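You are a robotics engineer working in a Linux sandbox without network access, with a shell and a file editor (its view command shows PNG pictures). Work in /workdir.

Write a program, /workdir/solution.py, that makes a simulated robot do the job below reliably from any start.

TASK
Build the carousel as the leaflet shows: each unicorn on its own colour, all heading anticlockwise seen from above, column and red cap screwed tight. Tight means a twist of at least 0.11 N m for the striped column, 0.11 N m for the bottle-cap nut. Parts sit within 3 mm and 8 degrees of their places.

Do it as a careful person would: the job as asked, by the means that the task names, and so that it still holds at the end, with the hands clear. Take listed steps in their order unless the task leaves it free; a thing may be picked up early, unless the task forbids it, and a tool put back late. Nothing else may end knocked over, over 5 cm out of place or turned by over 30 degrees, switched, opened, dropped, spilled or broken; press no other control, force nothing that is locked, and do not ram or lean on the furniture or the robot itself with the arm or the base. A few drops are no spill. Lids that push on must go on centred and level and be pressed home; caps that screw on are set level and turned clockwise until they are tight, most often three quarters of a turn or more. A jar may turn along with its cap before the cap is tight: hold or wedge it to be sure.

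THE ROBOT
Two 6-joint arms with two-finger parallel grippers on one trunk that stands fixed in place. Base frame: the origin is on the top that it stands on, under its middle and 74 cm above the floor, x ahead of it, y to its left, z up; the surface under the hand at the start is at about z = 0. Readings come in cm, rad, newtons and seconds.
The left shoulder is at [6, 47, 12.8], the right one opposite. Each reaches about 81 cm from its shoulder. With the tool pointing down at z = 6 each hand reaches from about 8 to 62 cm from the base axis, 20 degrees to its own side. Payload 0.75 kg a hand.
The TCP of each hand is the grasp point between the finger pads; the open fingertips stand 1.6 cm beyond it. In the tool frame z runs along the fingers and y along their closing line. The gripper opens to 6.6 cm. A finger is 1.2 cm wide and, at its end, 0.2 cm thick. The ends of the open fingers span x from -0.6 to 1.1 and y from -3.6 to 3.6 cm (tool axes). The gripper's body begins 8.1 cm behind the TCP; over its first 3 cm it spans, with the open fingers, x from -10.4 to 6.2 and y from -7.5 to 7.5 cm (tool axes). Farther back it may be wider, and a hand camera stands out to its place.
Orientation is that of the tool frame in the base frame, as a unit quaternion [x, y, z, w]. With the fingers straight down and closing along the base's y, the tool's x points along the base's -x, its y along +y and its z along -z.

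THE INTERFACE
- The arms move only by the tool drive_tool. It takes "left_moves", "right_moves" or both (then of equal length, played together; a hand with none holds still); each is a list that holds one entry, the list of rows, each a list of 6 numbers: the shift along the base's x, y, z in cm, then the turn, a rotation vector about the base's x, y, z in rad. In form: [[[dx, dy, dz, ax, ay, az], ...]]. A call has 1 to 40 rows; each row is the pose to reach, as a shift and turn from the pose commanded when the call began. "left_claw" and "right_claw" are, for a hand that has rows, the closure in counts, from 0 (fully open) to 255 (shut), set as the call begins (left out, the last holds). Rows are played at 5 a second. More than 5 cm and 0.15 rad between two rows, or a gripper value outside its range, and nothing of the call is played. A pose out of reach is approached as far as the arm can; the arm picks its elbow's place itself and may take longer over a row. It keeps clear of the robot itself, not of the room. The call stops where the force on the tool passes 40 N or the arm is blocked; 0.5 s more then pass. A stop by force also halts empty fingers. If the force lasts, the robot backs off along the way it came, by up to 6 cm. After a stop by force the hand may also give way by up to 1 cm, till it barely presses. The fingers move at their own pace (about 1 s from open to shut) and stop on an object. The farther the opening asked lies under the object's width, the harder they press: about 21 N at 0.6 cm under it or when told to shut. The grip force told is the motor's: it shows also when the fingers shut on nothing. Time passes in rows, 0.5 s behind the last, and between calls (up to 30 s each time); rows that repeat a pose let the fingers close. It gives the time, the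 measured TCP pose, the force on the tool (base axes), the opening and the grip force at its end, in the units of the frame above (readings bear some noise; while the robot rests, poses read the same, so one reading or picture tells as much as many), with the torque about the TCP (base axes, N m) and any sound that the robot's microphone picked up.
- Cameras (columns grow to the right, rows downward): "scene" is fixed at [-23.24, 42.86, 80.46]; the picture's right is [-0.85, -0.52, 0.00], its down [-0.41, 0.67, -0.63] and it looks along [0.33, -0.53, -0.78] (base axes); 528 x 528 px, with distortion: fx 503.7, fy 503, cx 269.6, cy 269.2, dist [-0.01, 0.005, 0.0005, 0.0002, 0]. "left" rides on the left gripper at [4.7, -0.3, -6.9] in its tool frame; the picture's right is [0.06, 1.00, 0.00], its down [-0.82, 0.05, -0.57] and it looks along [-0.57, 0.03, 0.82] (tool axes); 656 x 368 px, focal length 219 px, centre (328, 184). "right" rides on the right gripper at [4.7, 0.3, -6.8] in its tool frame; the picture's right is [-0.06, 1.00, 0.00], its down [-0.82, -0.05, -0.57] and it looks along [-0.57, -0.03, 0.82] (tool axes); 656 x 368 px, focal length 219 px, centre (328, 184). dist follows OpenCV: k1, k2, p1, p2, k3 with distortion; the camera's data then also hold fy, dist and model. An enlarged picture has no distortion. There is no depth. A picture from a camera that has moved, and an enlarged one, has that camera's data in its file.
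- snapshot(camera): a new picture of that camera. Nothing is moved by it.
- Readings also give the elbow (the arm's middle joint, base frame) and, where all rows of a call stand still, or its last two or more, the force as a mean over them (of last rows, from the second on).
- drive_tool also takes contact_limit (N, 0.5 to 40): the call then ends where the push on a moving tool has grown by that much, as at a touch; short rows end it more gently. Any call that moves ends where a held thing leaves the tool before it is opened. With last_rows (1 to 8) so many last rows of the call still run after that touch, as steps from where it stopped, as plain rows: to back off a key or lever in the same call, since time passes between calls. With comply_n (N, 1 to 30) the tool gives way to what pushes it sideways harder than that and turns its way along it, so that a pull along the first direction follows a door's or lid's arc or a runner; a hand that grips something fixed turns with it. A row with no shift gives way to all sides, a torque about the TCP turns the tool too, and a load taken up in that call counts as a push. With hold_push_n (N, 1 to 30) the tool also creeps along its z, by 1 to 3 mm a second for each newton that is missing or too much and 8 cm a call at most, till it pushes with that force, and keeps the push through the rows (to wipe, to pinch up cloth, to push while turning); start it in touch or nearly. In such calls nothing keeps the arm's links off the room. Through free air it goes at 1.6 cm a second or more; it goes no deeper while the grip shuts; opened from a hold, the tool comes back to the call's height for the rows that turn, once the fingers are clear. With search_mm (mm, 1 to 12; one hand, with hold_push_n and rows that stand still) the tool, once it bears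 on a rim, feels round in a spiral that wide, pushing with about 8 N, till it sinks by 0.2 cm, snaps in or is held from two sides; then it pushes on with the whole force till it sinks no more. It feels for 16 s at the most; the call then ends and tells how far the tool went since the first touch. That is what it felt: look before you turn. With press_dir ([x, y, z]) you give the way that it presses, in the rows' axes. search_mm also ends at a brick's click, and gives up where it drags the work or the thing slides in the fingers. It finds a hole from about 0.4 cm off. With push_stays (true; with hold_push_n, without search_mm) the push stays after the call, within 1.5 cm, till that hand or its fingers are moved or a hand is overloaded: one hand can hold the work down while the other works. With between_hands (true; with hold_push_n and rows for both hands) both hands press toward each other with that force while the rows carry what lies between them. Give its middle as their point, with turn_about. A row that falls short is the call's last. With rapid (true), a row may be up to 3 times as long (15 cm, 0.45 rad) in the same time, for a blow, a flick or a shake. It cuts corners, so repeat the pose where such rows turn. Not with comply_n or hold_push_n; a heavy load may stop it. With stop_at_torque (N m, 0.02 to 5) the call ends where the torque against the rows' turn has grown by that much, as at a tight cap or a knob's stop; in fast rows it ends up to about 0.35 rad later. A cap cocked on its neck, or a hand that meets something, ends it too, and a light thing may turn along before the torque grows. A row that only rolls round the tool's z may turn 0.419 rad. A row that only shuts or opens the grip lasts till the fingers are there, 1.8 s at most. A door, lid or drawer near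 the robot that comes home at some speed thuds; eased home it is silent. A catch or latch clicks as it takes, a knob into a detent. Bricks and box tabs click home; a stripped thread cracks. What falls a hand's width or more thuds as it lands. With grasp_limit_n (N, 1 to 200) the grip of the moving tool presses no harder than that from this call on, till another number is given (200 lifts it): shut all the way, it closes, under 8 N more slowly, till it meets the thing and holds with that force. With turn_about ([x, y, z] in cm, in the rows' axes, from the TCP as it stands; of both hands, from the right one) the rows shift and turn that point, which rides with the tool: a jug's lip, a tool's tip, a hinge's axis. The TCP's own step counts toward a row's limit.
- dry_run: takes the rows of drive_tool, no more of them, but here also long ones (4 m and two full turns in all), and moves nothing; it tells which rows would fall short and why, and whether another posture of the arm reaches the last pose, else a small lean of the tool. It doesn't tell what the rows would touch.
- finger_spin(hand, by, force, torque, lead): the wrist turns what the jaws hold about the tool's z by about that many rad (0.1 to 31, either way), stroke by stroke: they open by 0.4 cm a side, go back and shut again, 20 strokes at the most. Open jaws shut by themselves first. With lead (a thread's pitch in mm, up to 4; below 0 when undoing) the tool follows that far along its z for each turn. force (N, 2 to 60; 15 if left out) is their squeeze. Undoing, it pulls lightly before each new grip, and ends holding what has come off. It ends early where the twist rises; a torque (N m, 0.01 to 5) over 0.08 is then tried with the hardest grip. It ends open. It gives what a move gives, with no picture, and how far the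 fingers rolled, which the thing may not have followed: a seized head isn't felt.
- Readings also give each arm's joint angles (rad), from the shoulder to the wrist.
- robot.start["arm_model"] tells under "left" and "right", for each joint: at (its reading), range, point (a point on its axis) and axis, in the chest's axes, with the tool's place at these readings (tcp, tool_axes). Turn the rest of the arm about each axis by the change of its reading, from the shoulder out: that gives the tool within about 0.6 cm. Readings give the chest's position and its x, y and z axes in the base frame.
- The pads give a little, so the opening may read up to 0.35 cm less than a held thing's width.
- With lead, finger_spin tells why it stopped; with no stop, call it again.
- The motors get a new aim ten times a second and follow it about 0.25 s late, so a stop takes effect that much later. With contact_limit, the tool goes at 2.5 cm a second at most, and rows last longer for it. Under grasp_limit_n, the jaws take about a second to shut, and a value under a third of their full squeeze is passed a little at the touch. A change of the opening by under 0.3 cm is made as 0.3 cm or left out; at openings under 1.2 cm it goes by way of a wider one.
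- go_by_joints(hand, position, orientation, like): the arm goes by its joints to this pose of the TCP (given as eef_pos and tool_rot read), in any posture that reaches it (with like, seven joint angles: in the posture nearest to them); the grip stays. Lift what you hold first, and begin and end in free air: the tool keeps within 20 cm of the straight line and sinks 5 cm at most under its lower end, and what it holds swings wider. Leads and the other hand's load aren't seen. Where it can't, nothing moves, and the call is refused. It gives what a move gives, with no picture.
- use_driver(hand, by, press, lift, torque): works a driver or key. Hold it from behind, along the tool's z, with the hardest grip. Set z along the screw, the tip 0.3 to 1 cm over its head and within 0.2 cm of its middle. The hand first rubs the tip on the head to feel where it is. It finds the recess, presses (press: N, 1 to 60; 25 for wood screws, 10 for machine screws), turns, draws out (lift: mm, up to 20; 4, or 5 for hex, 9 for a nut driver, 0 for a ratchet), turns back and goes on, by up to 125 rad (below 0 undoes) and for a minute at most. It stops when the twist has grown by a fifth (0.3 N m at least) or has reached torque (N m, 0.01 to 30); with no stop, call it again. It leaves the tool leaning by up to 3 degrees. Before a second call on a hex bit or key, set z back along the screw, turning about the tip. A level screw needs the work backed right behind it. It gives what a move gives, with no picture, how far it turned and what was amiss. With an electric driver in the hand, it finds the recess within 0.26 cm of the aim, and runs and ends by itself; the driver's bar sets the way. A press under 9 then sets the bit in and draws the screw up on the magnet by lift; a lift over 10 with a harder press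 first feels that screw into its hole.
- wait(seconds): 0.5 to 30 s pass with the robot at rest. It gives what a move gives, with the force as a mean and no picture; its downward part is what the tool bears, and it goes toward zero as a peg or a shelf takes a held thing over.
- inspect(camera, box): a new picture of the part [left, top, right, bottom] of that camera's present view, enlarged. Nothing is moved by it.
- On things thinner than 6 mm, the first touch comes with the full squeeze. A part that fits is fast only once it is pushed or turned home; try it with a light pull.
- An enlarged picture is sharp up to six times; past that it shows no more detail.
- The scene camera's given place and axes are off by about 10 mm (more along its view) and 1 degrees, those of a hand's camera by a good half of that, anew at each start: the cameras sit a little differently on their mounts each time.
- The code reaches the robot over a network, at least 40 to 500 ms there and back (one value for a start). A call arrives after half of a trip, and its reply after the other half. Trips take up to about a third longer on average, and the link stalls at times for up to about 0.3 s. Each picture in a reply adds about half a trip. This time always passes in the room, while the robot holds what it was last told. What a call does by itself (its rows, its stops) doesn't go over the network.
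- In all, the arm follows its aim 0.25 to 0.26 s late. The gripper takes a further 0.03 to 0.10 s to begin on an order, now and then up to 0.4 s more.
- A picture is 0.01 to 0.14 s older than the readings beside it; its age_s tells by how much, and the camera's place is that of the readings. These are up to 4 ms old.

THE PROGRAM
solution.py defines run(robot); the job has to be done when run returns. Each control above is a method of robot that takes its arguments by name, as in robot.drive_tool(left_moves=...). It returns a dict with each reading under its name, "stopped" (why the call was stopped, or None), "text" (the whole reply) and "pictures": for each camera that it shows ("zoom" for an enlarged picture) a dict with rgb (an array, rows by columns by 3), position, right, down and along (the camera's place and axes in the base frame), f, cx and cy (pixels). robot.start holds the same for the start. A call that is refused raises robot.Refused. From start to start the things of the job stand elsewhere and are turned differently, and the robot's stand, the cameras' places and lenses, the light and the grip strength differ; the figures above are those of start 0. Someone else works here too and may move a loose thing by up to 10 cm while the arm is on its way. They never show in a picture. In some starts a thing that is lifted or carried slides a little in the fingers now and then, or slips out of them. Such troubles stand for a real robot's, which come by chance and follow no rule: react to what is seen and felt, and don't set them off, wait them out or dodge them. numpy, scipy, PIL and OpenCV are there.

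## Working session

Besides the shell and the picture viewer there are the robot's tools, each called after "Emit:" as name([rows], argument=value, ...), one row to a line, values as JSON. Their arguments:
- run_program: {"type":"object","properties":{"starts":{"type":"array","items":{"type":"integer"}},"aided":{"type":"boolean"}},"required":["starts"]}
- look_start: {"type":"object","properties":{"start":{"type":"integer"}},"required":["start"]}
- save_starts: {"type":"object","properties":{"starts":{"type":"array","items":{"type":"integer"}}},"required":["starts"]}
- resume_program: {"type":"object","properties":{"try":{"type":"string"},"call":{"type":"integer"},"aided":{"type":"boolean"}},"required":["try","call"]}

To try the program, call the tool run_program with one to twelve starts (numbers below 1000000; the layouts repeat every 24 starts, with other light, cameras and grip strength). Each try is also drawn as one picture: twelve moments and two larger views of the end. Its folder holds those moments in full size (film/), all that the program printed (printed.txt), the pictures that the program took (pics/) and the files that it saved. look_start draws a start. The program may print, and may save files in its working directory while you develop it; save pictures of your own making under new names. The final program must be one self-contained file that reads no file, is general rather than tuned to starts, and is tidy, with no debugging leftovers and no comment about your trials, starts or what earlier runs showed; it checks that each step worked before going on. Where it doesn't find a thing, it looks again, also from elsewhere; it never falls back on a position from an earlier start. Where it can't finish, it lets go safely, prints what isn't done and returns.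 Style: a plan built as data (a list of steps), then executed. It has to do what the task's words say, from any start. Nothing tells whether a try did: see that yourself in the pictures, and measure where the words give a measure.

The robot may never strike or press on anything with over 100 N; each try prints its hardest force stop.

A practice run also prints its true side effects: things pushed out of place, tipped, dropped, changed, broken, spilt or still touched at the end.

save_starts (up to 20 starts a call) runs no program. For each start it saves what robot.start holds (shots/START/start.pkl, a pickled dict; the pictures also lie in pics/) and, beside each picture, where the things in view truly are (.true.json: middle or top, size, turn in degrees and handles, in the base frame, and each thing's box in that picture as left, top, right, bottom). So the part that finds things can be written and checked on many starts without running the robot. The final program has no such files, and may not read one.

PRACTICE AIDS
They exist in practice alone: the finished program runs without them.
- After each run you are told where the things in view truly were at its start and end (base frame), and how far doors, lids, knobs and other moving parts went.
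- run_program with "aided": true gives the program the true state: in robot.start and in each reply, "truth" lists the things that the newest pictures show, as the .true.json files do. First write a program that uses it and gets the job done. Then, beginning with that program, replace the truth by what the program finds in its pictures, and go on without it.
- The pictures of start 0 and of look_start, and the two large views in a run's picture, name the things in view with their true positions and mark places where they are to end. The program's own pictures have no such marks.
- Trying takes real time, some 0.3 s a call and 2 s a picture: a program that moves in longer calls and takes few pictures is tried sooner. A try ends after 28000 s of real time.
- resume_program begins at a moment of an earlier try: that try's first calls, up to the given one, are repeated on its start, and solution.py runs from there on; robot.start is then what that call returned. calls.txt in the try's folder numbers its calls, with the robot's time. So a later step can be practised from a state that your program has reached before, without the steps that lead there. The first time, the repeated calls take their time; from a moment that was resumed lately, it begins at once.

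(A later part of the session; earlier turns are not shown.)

```bash
cd /workdir/s; cat c_parts.py
```

```text
# ---------------------------------------------------------------- the parts
# Each has its origin in the middle of its underside. level is where that lies in the finished carousel.

COLOURS = ['pink', 'yellow', 'green', 'blue', 'purple']  # the deck's fields, anticlockwise
STUD = .39
TIP = 1.6  # the fingertips, beyond the grasp point
SQUASH = .7  # how much thinner a unicorn looks between the fingers
OWN_SHRINK = .12  # keeps a part from hiding its own outline
FLOOR, SLOT_RADIUS, SLOT_TOP = .44, 5.605, 1.61  # on the deck


def rings(n, *sizes):
    return np.concatenate([ring(n) * radius + z * UP for radius, z in sizes])


def stud_outline(low, top, eye):
    end = circle(.29, top, 16, '!wood').facing(eye, -1, .2)
    return flanks(STUD, low + .3, top - .2, eye, 20, '!wood') + [end]


def bore_outline(top):
    return [circle(.44, top - .11, 20, darker=1), circle(.56, top, 20, 'wood', 'wood', weight=.3)]


class Part:
    """A part made of upright cylinders: radius, bottom, top, and the place of the axis if it is off the middle."""
    name, solids, level, turns, lean = '', [], 0., [0], .03
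    thread, wobble = 0., (.03, .03, .001)  # how far it screws down; how far off its turn may be once it is on
    flat, play = False, (.35, (.06, .06, .03))  # play: how far off its pose in the fingers may be
    feel, bite = [(0, -.8)], .35  # its way in (to the side, up) from where it begins to engage; how deep it must get
    asides = [0]  # how far to the side the hand goes for a look at it
    width, hold, pitches = 0., (0, 0, 0), [0]  # between the pads; the pad's point that meets the axis, and how high

    def __init__(self):
        self.T, self.held = None, False
        self.cylinders = [(solid + (0, 0))[:5] for solid in self.solids]
        self.skin = np.concatenate([ring(int(7 + 4 * r)) * r + [x, y, z] for r, low, high, x, y in self.cylinders
                                    for z in np.linspace(low, high, int((high - low) / (1 + r / 2)) + 2)])

    @property
    def size(self):
        return np.ptp(self.skin, axis=0).max()

    @property
    def broad(self):
        return self.size > 13

    @property
    def slack(self):
        """How far off a guess of its turn may be, about each of its axes."""
        return np.array([self.lean, self.lean, .3 if len(self.turns) > 1 else .001])

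    @property
    def place(self):
        return self.T[:3, 3]

    def frame(self, margin=1.):
        """Points around the part, for a picture to take in."""
        return moved(self.T, self.skin + margin * np.sign(self.skin - self.skin.mean(0)))

    def grasp(self, yaw, pitch=0):
        """A tool pose, in the part's frame, for taking it."""
        x, z, height = self.hold
        return hand_pose(height * UP, yaw, pitch) @ pose((-x, 0, -z))

    def grasps(self):
        return [self.grasp(yaw, pitch) for pitch in self.pitches for yaw in range(0, 360, 8)]

    def clearance(self, grasp):
        """How far above this grasp the fingertips clear the part."""
        return max(self.skin[:, 2].max() - grasp[2, 3] + TIP, 2.5)

    def upright(self, T):
        """The upright pose in which the part is held at the same point as in T."""
        return yawed(yaw_of(T), moved(T, self.hold[2] * UP) - self.hold[2] * UP)

    def squared(self, grip):
        """The pose in the tool frame that the shutting fingers push the part into."""
        z = unit(grip[:3, 2] * [1, 0, 1])
        x = unit(np.cross(grip[:3, 1] * [not self.flat, 1, not self.flat], z))
        return pose(grip[:3, 3] * [1, 0, 1], np.c_[x, np.cross(z, x), z])

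    def distance(self, X):
        """How far points lie outside the part."""
        sides = np.array([(norm(X[:, :2] - [x, y]) - r, np.maximum(low - X[:, 2], X[:, 2] - high))
                          for r, low, high, x, y in self.cylinders])
        return (np.linalg.norm(sides.clip(0), axis=1) + sides.max(1).clip(None, 0)).min(0)

    def hides(self, X, eye, shrink=0.):
        """Whether the part stands between points and the eye."""
        way, hidden = eye - X, np.zeros(len(X), bool)
        rise = np.where(np.abs(way[:, 2]) < 1e-6, 1e-6, way[:, 2])
        for r, low, high, x, y in self.cylinders:
            enter, leave = np.sort([(z - X[:, 2]) / rise for z in (low + shrink, high - shrink)], axis=0).clip(0, 1)
            off = X[:, :2] - [x, y]
            nearest = np.clip(-(off * way[:, :2]).sum(1) / (norm(way[:, :2]) ** 2 + 1e-9), enter, leave)
            hidden |= (leave > enter) & (norm(off + way[:, :2] * nearest[:, None]) < r - shrink)
        return hidden

    def outline(self, eye):
        edges = merged(self.edges(eye))
        hidden = self.hides(np.concatenate([edge.X for edge in edges]), eye, OWN_SHRINK)
        for edge, gone in zip(edges, np.split(hidden, np.cumsum([len(edge.X) for edge in edges]))):
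            edge.shown &= ~gone
        return edges


class Base(Part):
    name, solids = 'base', [(8, 0, 1.8), (7.7, 1.8, 2.2), (7.18, 2.2, 2.7), (6.9, 2.7, 3.03), (STUD + .15, 3.03, 7.6)]
    spots = [(rings(6, (3, 3), (6, 3)), 'wood', 1), (rings(16, (7.4, 2.2)), 'wood', 1),
             (rings(20, (9.2, 1.5)), '!wood', .85)]

    def edges(self, eye):
        upper = rounded_rim(7.18, 3.03, .44, eye, 90, 'wood', '!wood')
        behind = upper.X + (upper.X - eye) * ((upper.X[:, 2] - 2.1) / (eye[2] - upper.X[:, 2]))[:, None]
        upper.shown &= norm(behind[:, :2]) > 8
        return [rounded_rim(8, 2.2, .445, eye, 90, 'wood', '!wood'), upper,
                circle(7.18, 2.2, 70, 'wood', 'wood', weight=.3).facing(eye, 1, .3),
                circle(STUD, 3.03, 12, '!wood', 'wood', weight=.5).facing(eye)] + stud_outline(3.03, 7.6, eye)

    def outline(self, eye):
        edges = self.edges(eye)
        for edge in edges[:3]:
            edge.shown &= ~self.hides(edge.X, eye, OWN_SHRINK)
        return edges


class Spacer(Part):
    name, solids, level, lean = 'spacer', [(1.3, 0, 1.4)], 3.03, .3
    width, hold, pitches = 2.6, (.35, 1, .95), [0, 15, 30]
    spots = [(rings(6, (.2, 1.25)), 'hole', .9), (rings(10, (.95, 1.4)), 'wood', 1),
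             (rings(10, (.95, 1.4)), '!hole', .9)]

    def edges(self, eye):
        return [circle(1.3, 1.4, 50, 'wood'), circle(1.3, 0, 50, 'wood', weight=.4).facing(eye, 1, .1),
                *flanks(1.3, .1, 1.3, eye, 8, 'wood'), *bore_outline(1.4)]


class Deck(Part):
    name, level, turns = 'deck', 4.43, range(0, 360, 15)
    width, hold, pitches = 2.8, (.35, 1, 1.45), [0, 15]
    solids = [(7, 0, FLOOR), (1.4, FLOOR, 2)] + [
        (.56, FLOOR, SLOT_TOP, *moved(yawed(72 * k), [SLOT_RADIUS, y, 0])[:2]) for k in range(5) for y in (-.35, .35)]
    spots = [(np.array([r * bearing(72 * k + a) + FLOOR * UP for r in (2.8, 5.9) for a in (-22, 22)]),
              colour + ' glare', 1) for k, colour in enumerate(COLOURS)]

    @staticmethod
    def slot(colour):
        """Where the unicorn of that colour stands on the deck."""
        return yawed(72 * COLOURS.index(colour)) @ yawed(90, (SLOT_RADIUS, 0, .4))

    def edges(self, eye):
        edges = [circle(7, FLOOR, 70, 'white', '!white', weight=.3).facing(eye, -1),
                 circle(7, 0, 70, 'grey', weight=.3).facing(eye, 1, .3), circle(1.4, 2, 40, 'wood'), *bore_outline(2)]
        half = np.pi / 5 - .037
        for k, colour in enumerate(COLOURS):
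            middle, u, v = 2 * np.pi * k / 5, bearing(72 * k), bearing(72 * k + 90)
            mouth, paint = u * SLOT_RADIUS + SLOT_TOP * UP, colour + ' glare'
            edges.append(circle(6.8, FLOOR, 20, paint, '!' + colour, arc=(middle - .93 * half, middle + .93 * half)))
            for sign in (-1, 1):
                spoke = bearing(np.degrees(middle + sign * half))
                edges.append(line(2 * spoke + FLOOR * UP, 6.5 * spoke + FLOOR * UP, 14, sign * np.cross(UP, spoke),
                                  paint, '!' + colour))
                for out, along, n in ((.172 * u, .38 * v, 8), (.476 * v, .12 * u, 3)):
                    side = mouth + sign * out
                    edges.append(line(side - along, side + along, n, sign * unit(out), 'any', paint, darker=1))
                for out, along, n in ((.495 * u, .7 * v, 10), (.8 * v, .42 * u, 6)):
                    side = mouth + sign * out
                    edges.append(line(side - along, side + along, n, sign * unit(out), paint, paint,
                                      darker=-1).facing(eye, 1, .2))
        return edges


class Column(Part):
    name, solids, level = 'column', [(1.25, 0, 8.5), (STUD, 8.5, 12.4)], 6.5
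    width, hold, thread = 2.5, (.25, 0, 7), .5
    side = np.outer(np.linspace(.8, 6.5, 13), UP)
    spots = [(side, 'purple', .6), (side, '!purple', .3), (rings(8, (.9, 8.5)), 'wood', .9),
             (rings(10, (2.4, 8.5)), '!purple', .85)]

    def edges(self, eye):
        return [circle(1.235, 8.5, 40, 'wood'), circle(1.235, 0, 40, 'wood', weight=.5).facing(eye, 1, .05),
                *flanks(1.255, .6, 8, eye, 40, 'purple white'), *stud_outline(8.5, 12.4, eye)]


class Canopy(Part):
    name, level = 'canopy', 13.27
    width, hold, pitches, feel, bite = 2.7, (.35, 1, 4.15), [15, 25], [(0, -2.7)], 2.2
    solids = [(7.2, 0, .96), (5.2, .96, 1.7), (3.2, 1.7, 2.5), (1.348, 2.5, 4.8)]
    roof = np.r_[rings(17, (3.5, 2.4)), rings(23, (6.3, 1.3))]
    spots = [(roof, 'pink', .6), (roof, '!pink', .35), (roof, 'pink white', 1), (rings(6, (.95, 4.8)), 'wood ribs', .9),
             (rings(14, (8.3, .5)), '!pink', 1)]

    def edges(self, eye):
        apex, slope, stripes = 3.7 * UP, .381, 'pink white'
        rim, distance = circle(7.2, .96, 120, stripes, '!pink'), max(norm(eye[:2]), 1e-6)
        rim.shown &= slope * rim.out @ eye + eye[2] > apex[2]
        edges = [rim, circle(7.2, 0, 90, stripes, '!pink').facing(eye, 1, .3),
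                 *flanks(7.2, .05, .7, eye, 14, stripes, '!pink'), circle(1.348, 4.8, 40, 'wood'),
                 circle(1.348, 3.19, 30, 'wood', stripes, weight=.5).facing(eye),
                 *flanks(1.348, 3.4, 4.7, eye, 6, 'wood', '!wood'), *bore_outline(4.8)]
        cosine = (apex[2] - eye[2]) / slope / distance
        for sign in (-1, 1) if abs(cosine) < .9 else ():
            u = bearing(np.degrees(np.arctan2(eye[1], eye[0]) + sign * np.arccos(cosine)))
            down = u - slope * UP
            edges.append(line(apex + 1.6 * down, apex + 7 * down, 24, unit(slope * u + UP), stripes, '!pink'))
        return edges


class Cap(Part):
    name, solids, level, lean = 'cap', [(1.5, 0, 1.4)], 18.07, .3
    width, hold, pitches, thread, bite = 3, (.3, 1, .95), [0, 15, 30, 37], .4, .22
    spots = [(rings(4, (.4, 1.4), (1.1, 1.4)), 'red', 1), (rings(10, (2.6, .7)), '!red', .9)]

    def edges(self, eye):
        return [rounded_rim(1.47, 1.4, .1, eye, 50, 'ribs', '!red'), circle(1.5, 0, 50, 'ribs', '!red').facing(eye),
                *flanks(1.5, .1, 1.2, eye, 12, 'ribs', '!red')]


class Unicorn(Part):
    """A flat figure on a stick, heading along its x."""
    turns, width, hold, asides = range(0, 360, 15), .35, (.35, .8, 4.1), [4.5, -4.5]
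    flat, play, wobble = True, ((.3, .03, .3), (.008, .06, .008)), (.06, .06, .15)
    feel, bite = [(0, -.15), (.3, -.2), (-.3, -.25), (.3, -.3), (0, -.35), (0, -1.1)], .6
    # Runs of its rim: paint, half the thickness, corners (x, z).
    rim = [('wood', .145, [(-.45, 3.3), (-.45, .14), (-.3, 0), (.3, 0), (.45, .14)]),
           ('coat', .2, [(.45, 3.32), (.71, 2.28), (.91, 2.18), (1.11, 2.29), (1.03, 3.3), (1.48, 3.16), (1.39, 2.42),
                         (1.58, 2.26), (1.79, 2.37), (1.92, 3.38), (1.4, 3.74), (1.49, 4.03), (1.42, 4.63),
                         (1.58, 5.13), (2.21, 4.95), (2.43, 5.12), (2.42, 5.41)]),
           ('horn', .145, [(1.73, 5.94), (2.06, 7.11)]),
           ('coat', .2, [(1.42, 6.13), (1.15, 6.12), (.93, 6.53)]),
           ('grey', .155, [(.91, 6.2), (.68, 6.08)]),
           ('coat', .2, [(-.06, 4.94), (-1.12, 4.83)]),
           ('grey', .155, [(-1.47, 4.69), (-2.21, 4.59), (-2.4, 4.34), (-2.28, 3.33), (-2.1, 3.33), (-1.82, 4.08)]),
           ('coat', .2, [(-1.68, 4.17), (-1.65, 3.87), (-1.54, 3.49), (-2.14, 2.4), (-1.99, 2.19), (-1.75, 2.21),
                         (-1.09, 3.32)])]
    solids = [(.45, 0, 3.3), (.8, 2.2, 4.8, -1.6, 0), (.8, 3.3, 5.5), (.8, 2.2, 7.1, 1.6, 0)]

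    def __init__(self, colour):
        super().__init__()
        self.colour, self.name = colour, f'{colour} unicorn'
        self.corners = np.array([(x, 0, z) for _, _, run in self.rim for x, z in run])
        self.sides = [(colour if paint == 'coat' else paint, half) for paint, half, run in self.rim for _ in run]
        self.skin = np.concatenate([self.corners + [0, y, 0] for y in (-.2, .2)])
        figure = np.ones((500, 500), np.uint8)
        cv2.fillPoly(figure, [np.round(self.corners[:, ::2] * 40 + [250, 100]).astype(np.int32)], 0)
        self.outside = np.subtract(*(cv2.distanceTransform(side, cv2.DIST_L2, 5) for side in (figure, 1 - figure))) / 40
        body = [(-1.3, 4.2), (-.9, 3.7), (0, 3.6), (.9, 3.8), (1, 4.5), (1.2, 5.3), (1.9, 5.4), (-1.8, 2.6), (1.6, 2.9)]
        head = [(1.2, 5.3), (1.9, 5.4), (1.5, 5.8), (2.2, 5.2), (1.7, 6.2), (1.85, 6.6)]
        self.spots = [(np.array([(x, 0, z) for x, z in body]), colour, 1),
                      (np.array([(x, y, 6) for x in (-1.5, 0) for y in (-1.3, 1.3)] + [(-3.4, 0, 4), (3.4, 0, 4)]),
                       '!' + colour, .7),
                      (np.array([(x, 0, z) for x, z in head]), colour + ' horn', 1)]

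    def grasps(self):
        return [self.grasp(yaw, pitch) for yaw in (0, 180) for pitch in (-27, 27)]

    def off_rim(self, X):
        cell = X[..., ::2] * 40 + [250, 100]
        within = cell.clip(0, 499)
        return self.outside[within[..., 1].astype(int), within[..., 0].astype(int)] + norm(cell - within) / 40

    def distance(self, X):
        return np.hypot(self.off_rim(X).clip(0), (np.abs(X[:, 1]) - .2).clip(0))

    def hides(self, X, eye, shrink=0.):
        way = unit(eye - X)
        drift = np.where(np.abs(way[:, 1]) < 1e-4, 1e-4, way[:, 1])
        half = np.abs(X[:, 1]) - .005 if shrink == OWN_SHRINK else .2
        enter, leave = np.sort([(-half - X[:, 1]) / drift, (half - X[:, 1]) / drift], axis=0).clip(0, norm(X) + 7)
        rays = X + way * np.linspace(enter, leave, 24)[..., None]
        return (leave > enter) & (self.off_rim(rays) < .05 - shrink).any(0)

    def edges(self, eye):
        near = np.array([0, np.sign(eye[1]) or 1, 0])
        ends = np.roll(self.corners, -1, 0)
        outs = unit(np.cross([0, 1, 0], ends - self.corners))
        seen = ((eye - self.corners) * outs).sum(1) > 0
        edges, over_deck = [], self.place[2] > 3  # there it stands before its own colour
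        for k, (a, b, out, (paint, half)) in enumerate(zip(self.corners, ends, outs, self.sides)):
            half *= SQUASH if self.held else 1
            paints = (paint, '!' + paint if paint == self.colour and not over_deck else 'any')
            a, b, n = .95 * a + .05 * b, .05 * a + .95 * b, int(norm(b - a) / .12) + 2
            if seen[k]:
                edges.append(line(a - half * near, b - half * near, n, -near, *paints))
            if seen[k] != (abs(eye[1]) > half):
                edges.append(line(a + half * near, b + half * near, n, near if seen[k] else out, *paints))
            corner, before = self.corners[k], self.sides[k - 1][0]
            if seen[k] and seen[k - 1] and before != paint:
                edges.append(line(corner - .08 * near, corner + .08 * near, 3, unit(a - b), paint, before))
        return edges


class Trunk(Part):
    name, solids = 'trunk', [(5.7, 0, 8), (3.3, 8, 56), (8.5, 0, 16, 4, 47), (8.5, 0, 16, 4, -47)]


# ---------------------------------------------------------------- finding parts

def paint_scores(views, part, places):
    """How much the pictures look like the part at each of its turns and each of these places, from 0 to 1."""
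    total, count = np.zeros((2, len(part.turns), len(places)))
    for view in views:
        spread = int(round(.2 * view.focal / max(view.T[2, 3], 12)))
        maps = [view.paint(paint, spread * (paint[0] != '!')) for _, paint, _ in part.spots]
        for k, turn in enumerate(part.turns):
            score, shown = np.ones(len(places)), []
            for (points, _, expected), likes in zip(part.spots, maps):
                uv = view.project(places[:, None] + moved(yawed(turn), points))
                sees = view.sees(uv)
                score *= np.minimum((likes[view.pixels(uv)] * sees).sum(1) / sees.sum(1).clip(1) / expected, 1.05)
                shown.append(sees.mean(1))
            weight = (np.min(shown, axis=0) > .3) * np.mean(shown, axis=0) ** 2
            total[k] += score * weight
            count[k] += weight
    return total / (count + .4)


def candidates(views, part, low, high, others=(), most=3):
    """The likeliest upright poses of a part between two corners and clear of other parts, best first, with scores."""
    step = np.clip(part.size / 14, .3, 1.)
    places = np.stack(np.meshgrid(*[np.arange(a, b + .01, step) for a, b in zip(low, high)]), -1).reshape(-1, 3)
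    points, paint, _ = part.spots[0]
    if not part.broad:
        middle = places + points.mean(0) * UP
        places = places[sum(view.paint(paint, 6)[view.pixels(view.project(middle))] for view in views) > .3]
    for other in others:
        places = places[other.distance(moved(inv(other.T), places + .3 * UP)) > .8]
    if not len(places):
        return []
    scores, found = paint_scores(views, part, places), []
    while len(found) < most and scores.max() > .08:
        turn, k = np.unravel_index(scores.argmax(), scores.shape)
        found.append((scores[turn, k], yawed(part.turns[turn], places[k])))
        scores[:, norm(places - places[k]) < part.size / 2] = 0
    return found
```

```bash
cd /workdir/s; cat d_arm.py
```

```text
# ---------------------------------------------------------------- the arms

JOINTS = [0, 1, 3, 4, 5, 6]
OPEN = 6.6
ROLL = 2.8  # how far the wrist turns either way
STIFFNESS = 20000  # of the big joints, in N cm for each radian
LEAD = .125 / (2 * np.pi)  # the threads' way for each radian


def finger_outline(opening):
    """The edges of both fingers that the hand's camera sees, in the tool frame."""
    edges = []
    for sign in (-1, 1):
        near, far, root, back, heel = (np.array([x, sign * (y + opening / 2), z]) for x, y, z in (
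            (.99, -.005, 1.61), (.031, -.018, 1.594), (-1.549, .426, -2.7), (.989, .193, 1.61), (1.557, 1.432, -1.2)))
        edges += [line(.9 * near + .1 * far, .1 * near + .9 * far, 14, (0, -sign, 0), 'black', 'lit', darker=1),
                  line(.97 * far + .03 * root, root, 40, (0, -sign, 0), 'black', 'lit', darker=1),
                  line(.97 * back + .03 * heel, heel, 40, (1, 0, 0), 'black', 'lit', darker=1)]
    return edges


def cover_fingers(view, opening):
    """Masks the fingers in a view from their own hand, given in the tool frame."""
    corners = np.array([(.99, 0, 1.61), (.03, 0, 1.59), (-2.7, .75, -5.8), (-2.7, 20, -5.8), (1.8, 40, -2.3),
                        (1.8, 1.9, -2.3), (.99, .19, 1.61)]) + [0, opening / 2, 0]
    for sign in (-1, 1):
        uv = np.round(view.project(corners * [1, sign, 1])).clip(-30000, 30000).astype(np.int32)
        cv2.fillPoly(view.covered, [uv], 1)
        cv2.polylines(view.covered, [uv], True, 1, 5)


# The hand's convex pieces, each between two rectangles (x, x, y, y, z): finger, its root, rail, camera, motor, wrist.
HAND = np.array([((0, 1, 0, .2, TIP), (-2.7, 2.8, 0, 3.2, -6)), ((-2.7, 2.8, 0, 3.2, -6), (-2.7, 2.8, 0, 3.2, -8)),
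                 ((-2.7, 2.7, -7.5, 7.5, -8.1), (-3.5, 3.5, -7.5, 7.5, -12)),
                 ((3.2, 6.2, -2.2, 2.2, -6.5), (3.2, 6.5, -2.2, 2.2, -11)),
                 ((-10.4, -3.5, -2.5, 2.5, -9), (-10.4, -3.5, -2.5, 2.5, -15)),
                 ((-3.5, 3.5, -3.5, 3.5, -12), (-3.5, 3.5, -3.5, 3.5, -23))])


def hand_pieces(opening):
    """Points that fill each piece of the hand."""
    pieces = [np.array([(x, y, z) for x0, x1, y0, y1, z in np.linspace(*piece, 4)
                        for x in (x0, (x0 + x1) / 2, x1) for y in (y0, (y0 + y1) / 2, y1)]) for piece in HAND]
    return [(piece + [0, opening / 2, 0]) * [1, sign, 1] for piece in pieces[:2] for sign in (-1, 1)] + pieces[2:]


def hand_distance(X, opening):
    """How far points, given in the tool frame, lie from the hand."""
    x, y, z = X[:, 0], np.abs(X[:, 1]) - opening / 2 * (np.arange(len(HAND)) < 2)[:, None], X[:, 2]
    front, back = HAND.transpose(1, 2, 0)[..., None]
    x0, x1, y0, y1, z0 = front + (back - front) * ramp(z, front[4], back[4])
    return np.sqrt(((x - x.clip(x0, x1)) ** 2 + (y - y.clip(y0, y1)) ** 2 + (z - z0) ** 2).min(0))


class Arm:
    """One arm with its camera. Its poses are the true ones, as far as the flaws of its joints are known."""

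    def __init__(self, robot, readings, side):
        self.robot, self.readings, self.side = robot, readings, side
        model = robot.start['arm_model'][side]
        chest = pose(readings['chest position'], np.transpose(readings['chest axes']))
        self.zero, self.limits = np.array(model['at'])[JOINTS], np.array(model['range'])[JOINTS]
        self.limits[3:5] = [-1.9, 1.9], [.3, self.limits[4, 1]]
        self.pivots = moved(chest, model['point'])[JOINTS]
        self.axes = unit(np.array(model['axis'])[JOINTS] @ chest[:3, :3].T)
        self.home = chest @ pose(model['tcp'], Rotation.from_matrix(np.transpose(model['tool_axes'])).as_matrix())
        self.shoulder = self.pivots[1]
        self.flaws = np.zeros(12)  # each joint's offset, then its sag under load
        self.lens = View(robot.start['pictures'][side]).moved(inv(self.chain(self.q)[0]))  # in the tool frame
        self.sign = np.sign(self.shoulder[1])
        self.clockwise = np.sign(self.axes[5] @ self.home[:3, 2])  # the sense of the last joint
        self.tint = np.ones(3, np.float32)  # the camera's colour cast
        self.aim, self.trim = self.q, np.zeros(6)  # the joints' command, and how far off it they were found to rest
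        self.cleared = {}  # what the robot has told about poses near its shoulder
        self.load, self.grip = None, None  # the part in the hand, and its pose in the tool frame

    def reading(self, name):
        return np.array(self.readings[f'{self.side}_{name}'])

    def call(self, control, **arguments):
        try:
            reply = getattr(self.robot, control)(**arguments)
        except self.robot.Refused as refusal:
            raise Trouble(f'the {self.side} arm refused: {refusal}') from None
        self.readings.update({key: value for key, value in reply.items() if key != 'pictures'})
        if self.load:
            self.load.T = self.tool @ self.grip
        return reply

    def chain(self, q):
        """The tool's pose and Jacobian of a flawless arm."""
        T, pivots, axes = np.eye(4), np.zeros((6, 3)), np.zeros((6, 3))
        for i in range(6):
            pivots[i], axes[i] = moved(T, self.pivots[i]), T[:3, :3] @ self.axes[i]
            R = cv2.Rodrigues(axes[i] * (q[i] - self.zero[i]))[0]
            T = pose(pivots[i] - R @ pivots[i], R) @ T
        T = T @ self.home
        return T, np.r_[np.cross(axes, T[:3, 3] - pivots).T, axes.T]

    def bend(self, q):
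        """By how much the joints stand off their readings."""
        T, J = self.chain(q)
        load = J.T @ np.r_[-UP, np.cross(T[:3, :3] @ [-1, 0, -12], -UP)] / 40
        return self.flaws[:6] + self.flaws[6:] * load

    def tool_at(self, q):
        return self.chain(q + self.bend(q))[0]

    @property
    def q(self):
        q = self.reading('joint angles')[JOINTS]
        T, J = self.chain(q)
        return q + np.linalg.lstsq(J[:3], self.reading('eef_pos') - T[:3, 3], rcond=.05)[0]

    @property
    def tool(self):
        return self.tool_at(self.q)

    @property
    def opening(self):
        return float(self.reading('opening'))

    def holds(self, part):
        return max(.35 * part.width, part.width - .45) < self.opening < part.width + .25

    def solve(self, T, near=None):
        """The joint readings that put the tool at T, or None if it is out of reach."""
        wrist = moved(T, [0, 0, -norm(self.home[:3, 3] - self.pivots[4])]) - self.shoulder
        if norm(wrist) > norm(self.pivots[2] - self.shoulder) + norm(self.pivots[4] - self.pivots[2]) - .4:
            return None
        if near is None:
            was = self.pivots[4] - self.shoulder
            swing = wrap(np.arctan2(wrist[1], wrist[0]) - np.arctan2(was[1], was[0])) * self.axes[0, 2]
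            q = np.array([self.zero[0] + swing, norm(wrist) / 30 - 1.5, 3.6 - norm(wrist) / 22, 0, 1.5, 0])
            q[5] = rotvec(inv(self.chain(q)[0]) @ T)[2] * self.clockwise
        else:
            q = near + self.bend(near)
        weights = np.repeat([1, 20], 3)
        for _ in range(40):
            there, J = self.chain(q)
            miss, J = gap_to(there, T) * weights, J * weights[:, None]
            if norm(miss) < .003:
                q = q - self.bend(q - self.bend(q))
                q = wrap(q) if near is None else q
                within, spare = q.clip(self.limits[:, 0] + .03, self.limits[:, 1] - .03), 0 if near is None else .06
                return within if (np.abs(within - q) <= [0, 0, 0, 0, 0, spare]).all() else None
            step = np.linalg.solve(J.T @ J + .3 * np.eye(6), J.T @ miss)
            q += step * min(1, .4 / np.abs(step).max())
        return None

    def ease(self, q):
        """A mark for a posture: 0 for a comfortable one, less for one that is stretched or twisted."""
        return -float(3 * ramp(q[2], .7, .2) + ramp(abs(q[3]), .5, 1.8) + 2 * ramp(q[4], .7, .3) + ramp(q[4], 1.9, 2.2)
                      + ramp(abs(q[5]), .5, 3) + ramp(abs(q[5]), 2.8, 3))

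    def clears_itself(self, T):
        """Whether the hand gets down to T without meeting the robot's own body."""
        key, q = T.round(1).tobytes(), self.solve(T)
        if key not in self.cleared and q[2] > 2.2:
            poses = [self.chain(p)[0] for p in np.linspace(self.aim, self.solve(raised(T, 7), q), 12)]
            rows = [gap_to(poses[0], there).tolist() for there in poses[1:] + [raised(self.chain(q)[0], -.7)]]
            self.cleared[key] = f'{len(rows)} (' not in self.call('dry_run', **{f'{self.side}_moves': [rows]})['text']
        return self.cleared.get(key, True)

    def straight(self, q, T, pace=1.):
        """Joint readings along the straight way from q to T, or None."""
        start, path = self.tool_at(q), []
        gap = gap_to(start, T)
        n = int(max(norm(gap[:3]) / pace, norm(gap[3:]) / .1)) + 1
        for i in range(n):
            q = self.solve(between(start, T, (i + 1) / n), q)
            if q is None:
                return None
            path.append(q)
        return path

    def rows(self, a, b):
        """How many rows the way by the joints from a to b takes at full pace."""
        poses = [self.chain(q)[0] for q in np.linspace(a, b, 9)]
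        gaps = np.array([gap_to(A, B) for A, B in zip(poses, poses[1:])])
        return int(8 * max(norm(gaps[:, :3]).max() / 3.5, norm(gaps[:, 3:]).max() / .115)) + 1

    def droop(self, q):
        """By how much the joints rest off their command, and the half width of their friction."""
        sag = np.array([0, .0155 + .016 * q[1], .0065, 0, 0, 0])
        return sag + self.trim, np.array([.003, .006 + .6 * sag[1], .007, .003, .005, .004])

    def anchor(self):
        """Gives the arm a known command that leaves it where it is."""
        self.trim *= 0
        aim = self.q - self.droop(self.q)[0]
        T = self.chain(aim)[0]
        with suppress(Trouble):
            self.call('go_by_joints', hand=self.side, position=T[:3, 3].tolist(),
                      orientation=Rotation.from_matrix(T[:3, :3]).as_quat().tolist(),
                      like=self.reading('joint angles').tolist())
            self.aim = aim

    def steps(self, a, b):
        """The joint commands that lead from a to b in rows of a length that is allowed."""
        gap = gap_to(self.chain(a)[0], self.chain(b)[0])
        rows = abs(b[5] - a[5]) / .4 if (a[:5] == b[:5]).all() else max(norm(gap[:3]) / 4.7, norm(gap[3:]) / .145)
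        return np.linspace(a, b, int(rows) + 2)[1:]

    def command(self, aims, opening=None, **options):
        """Plays a list of joint commands. Tells why it was stopped, if it was."""
        if opening is not None:
            options[f'{self.side}_claw'] = int(round(255 * (1 - min(opening, OPEN) / OPEN)))
        aims = [aim for a, b in zip([self.aim, *aims], aims) for aim in self.steps(a, b)]
        for first in range(0, len(aims), 24):
            start, batch = self.chain(self.aim)[0], aims[first:first + 24]
            rows = [gap_to(start, self.chain(aim)[0]).tolist() for aim in batch]
            stopped = self.call('drive_tool', **{f'{self.side}_moves': [rows]}, **options)['stopped']
            self.aim = batch[-1]
            if stopped:
                self.aim = self.q
                self.anchor()
            if self.load and not self.holds(self.load):
                raise Trouble(f'the {self.load.name} slipped out of the {self.side} hand')
            if stopped:
                return stopped

    def play(self, path, **options):
        """Moves along a list of joint readings, with the joints' sag and friction made up for."""
        path = [self.q, *path, path[-1]]
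        steps = np.diff(path[:-1], axis=0)
        aims = []
        for q, step in zip(path, [steps[0], *steps, steps[-1]]):
            sag, friction = self.droop(q)
            aims.append(q - sag + .9 * friction * np.clip(step / (.2 * np.abs(step[:5]).max() + .0003), -1, 1))
        return self.command(aims + [path[-1] - sag], **options)

    def way_to(self, *poses, pace=1.):
        path = [self.q]
        for T in poses:
            leg = self.straight(path[-1], T, pace)
            if leg is None:
                raise Trouble(f'the {self.side} hand cannot reach that far')
            path += leg
        return path[1:]

    def slide(self, T, pace=1., **options):
        return self.play(self.way_to(T, pace=pace), **options)

    def settle(self, T, within=.12, rise=1.):
        """Comes down to T through free air, again and again until it rests near enough."""
        path = self.way_to(T)
        for _ in range(5):
            if self.play(path):
                raise Trouble(f'the {self.side} hand met something')
            self.trim = np.clip(self.trim + .7 * (self.q - path[-1]), -.02, .02)
            miss = norm(gap_to(self.tool, T) * [1, 1, .5, 5, 5, 2])
            if miss < within:
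                break
            if miss > .8:
                self.anchor()
            top = self.straight(path[-1], raised(T, rise), 2) or path
            aside = np.maximum(.012 - np.abs(top[-1] - path[-1]), 0) * np.sign(self.q - path[-1])
            path = [path[-1] + share * (top[-1] - path[-1] + aside) for share in (.5, 1, .75, .5, .25, 0)]
        if norm(gap_to(self.tool, T)[:3]) > .7:
            raise Trouble(f'the {self.side} hand does not get to its place')

    def set_opening(self, opening):
        if abs(opening - self.opening) > .1:
            self.command([self.aim] * (5 if abs(opening - self.opening) > 2.5 else 3), opening)

    def wind_back(self):
        """Turns the last joint alone anticlockwise, as far as it goes."""
        self.command([np.r_[self.aim[:5], -self.clockwise * ROLL]])

    def circling(self, axis, turns, push):
        """Leans down with push (N), and gives the commands that then turn the hand clockwise about an upright axis."""
        path, start = [self.q], self.tool
        for turn in turns:
            path.append(self.solve(pose(axis - turn * LEAD * UP, -turn * UP) @ pose(-axis) @ start, path[-1]))
            if path[-1] is None:
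                raise Trouble(f'the {self.side} hand cannot turn that far')
        self.trim *= 0
        aims = np.array(path) - self.droop(path[0])[0] - push * self.chain(path[0])[1][2] / STIFFNESS
        self.command(list(np.linspace(self.aim, aims[0], 4)[1:]))
        return list(aims[2:])

    def relax(self):
        self.command([self.q - self.droop(self.q)[0]] * 2)

    def spin(self, axis, push):
        """Turns as far as the wrist goes. Tells whether the twist rose before that."""
        angle = max(ROLL - self.clockwise * self.q[5], .1)
        aims = self.circling(axis, np.linspace(0, angle, int(angle / .14) + 2), push)
        stopped = self.command(aims, stop_at_torque=.1)
        self.relax()
        return bool(stopped)

    def wring(self, axis, push, wanted):
        """Turns on in small steps until the wrist bears the twist wanted. Gives the most that it bore twice running."""
        twists = [0]
        for aim in self.circling(axis, np.arange(0, 1.2, .05), push):
            self.command([aim] * 2)
            twists.append(-self.reading('wrist_torque') @ self.tool[:3, 2])
            if min(twists[-2:]) > wanted:
                break
        self.relax()
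        return np.minimum(twists[1:], twists[:-1]).max()

    def aimed(self, point, yaw, elevation, distance, off=20):
        """The tool pose from which the camera looks down at a point, off degrees beside the fingers' direction."""
        T, slope = hand_pose((0, 0, 0), yaw, 90 - elevation - off), np.radians(elevation)
        eye = point - distance * (bearing(yaw) * np.cos(slope) - UP * np.sin(slope))
        return shifted(T, eye - moved(T, self.lens.T[:3, 3]))

    def heading(self, point):
        """The yaw of the way from the shoulder to a point."""
        return np.degrees(np.arctan2(point[1] - self.shoulder[1], point[0] - self.shoulder[0]))

    def body(self):
        """Points on the hand and the forearm."""
        tool = self.tool
        forearm = np.linspace(moved(tool, [0, 0, -20]), self.reading('elbow'), 10)
        return np.concatenate([moved(tool, piece) for piece in hand_pieces(self.opening)]
                              + [forearm + 3 * way for way in np.r_[np.eye(3), -np.eye(3)]])

    def picture(self, box=None):
        """A picture whose camera pose is given in the tool frame, as mounted by design."""
        if box is None:
            view = View(self.call('snapshot', camera=self.side)['pictures'][self.side])
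        else:
            view = View(self.call('inspect', camera=self.side, box=[int(round(b)) for b in box])['pictures']['zoom'])
        return view.moved(inv(self.chain(self.q)[0]))

    def find_mount(self):
        """Works out from the fingers' outlines how the camera really sits on the hand."""
        self.set_opening(OPEN)
        self.lens = self.picture()
        middle = self.lens.project([0, 0, 0])
        shots = [(self.lens, self.opening)]
        for opening in (4.5, 2.5):
            self.set_opening(opening)
            shots.append((self.picture(np.r_[middle - [131, 74], middle + [131, 74]]), self.opening))
        fits = [Fit([self.lens], lambda eye: finger_outline(shots[0][1]), pose((x, y, z)), (.5, .01))
                for x in (-.7, 0, .7) for y in (-.7, 0, .7) for z in (-.4, .4)]
        best = max(fits, key=lambda fit: fit.support)
        x = np.r_[best.T[:3, 3], rotvec(best.T)]
        for reach in (4, 2):
            finds = [find_edges(view, finger_outline(opening), pose(x[:3], x[3:]), reach)[0] for view, opening in shots]

            def misses(x):
                return np.concatenate([x / np.repeat([.45, .01], 3)] + [
                    ((uv - view.project(moved(pose(x[:3], x[3:]), X))) * normal).sum(1) / .4
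                    for (view, _), (X, uv, normal, _) in zip(shots, finds)])
            x = least_squares(misses, x, loss='soft_l1').x
        self.lens = self.lens.moved(inv(pose(x[:3], x[3:])))
        cover_fingers(self.lens, OPEN)
        return best.share

    def look(self, at=None):
        """A view in the base frame with the fingers masked, enlarged to the points given."""
        tool, box = self.tool, None
        if at is not None:
            size = np.array(self.lens.covered.shape[::-1])
            uv = self.lens.project(moved(inv(tool), at)).clip(0, size)
            span = np.maximum(uv.max(0) - uv.min(0), size / 5)
            span = size * (span / size).max()
            corner = ((uv.max(0) + uv.min(0) - span) / 2).clip(0, size - span)
            box = np.r_[corner, corner + span] if span[0] < .9 * size[0] else None
        view = self.picture(box)
        view.T, view.image = self.lens.T, view.image / self.tint
        cover_fingers(view, self.opening)
        view.arm, view.q = self, self.q
        return view.moved(tool)
```

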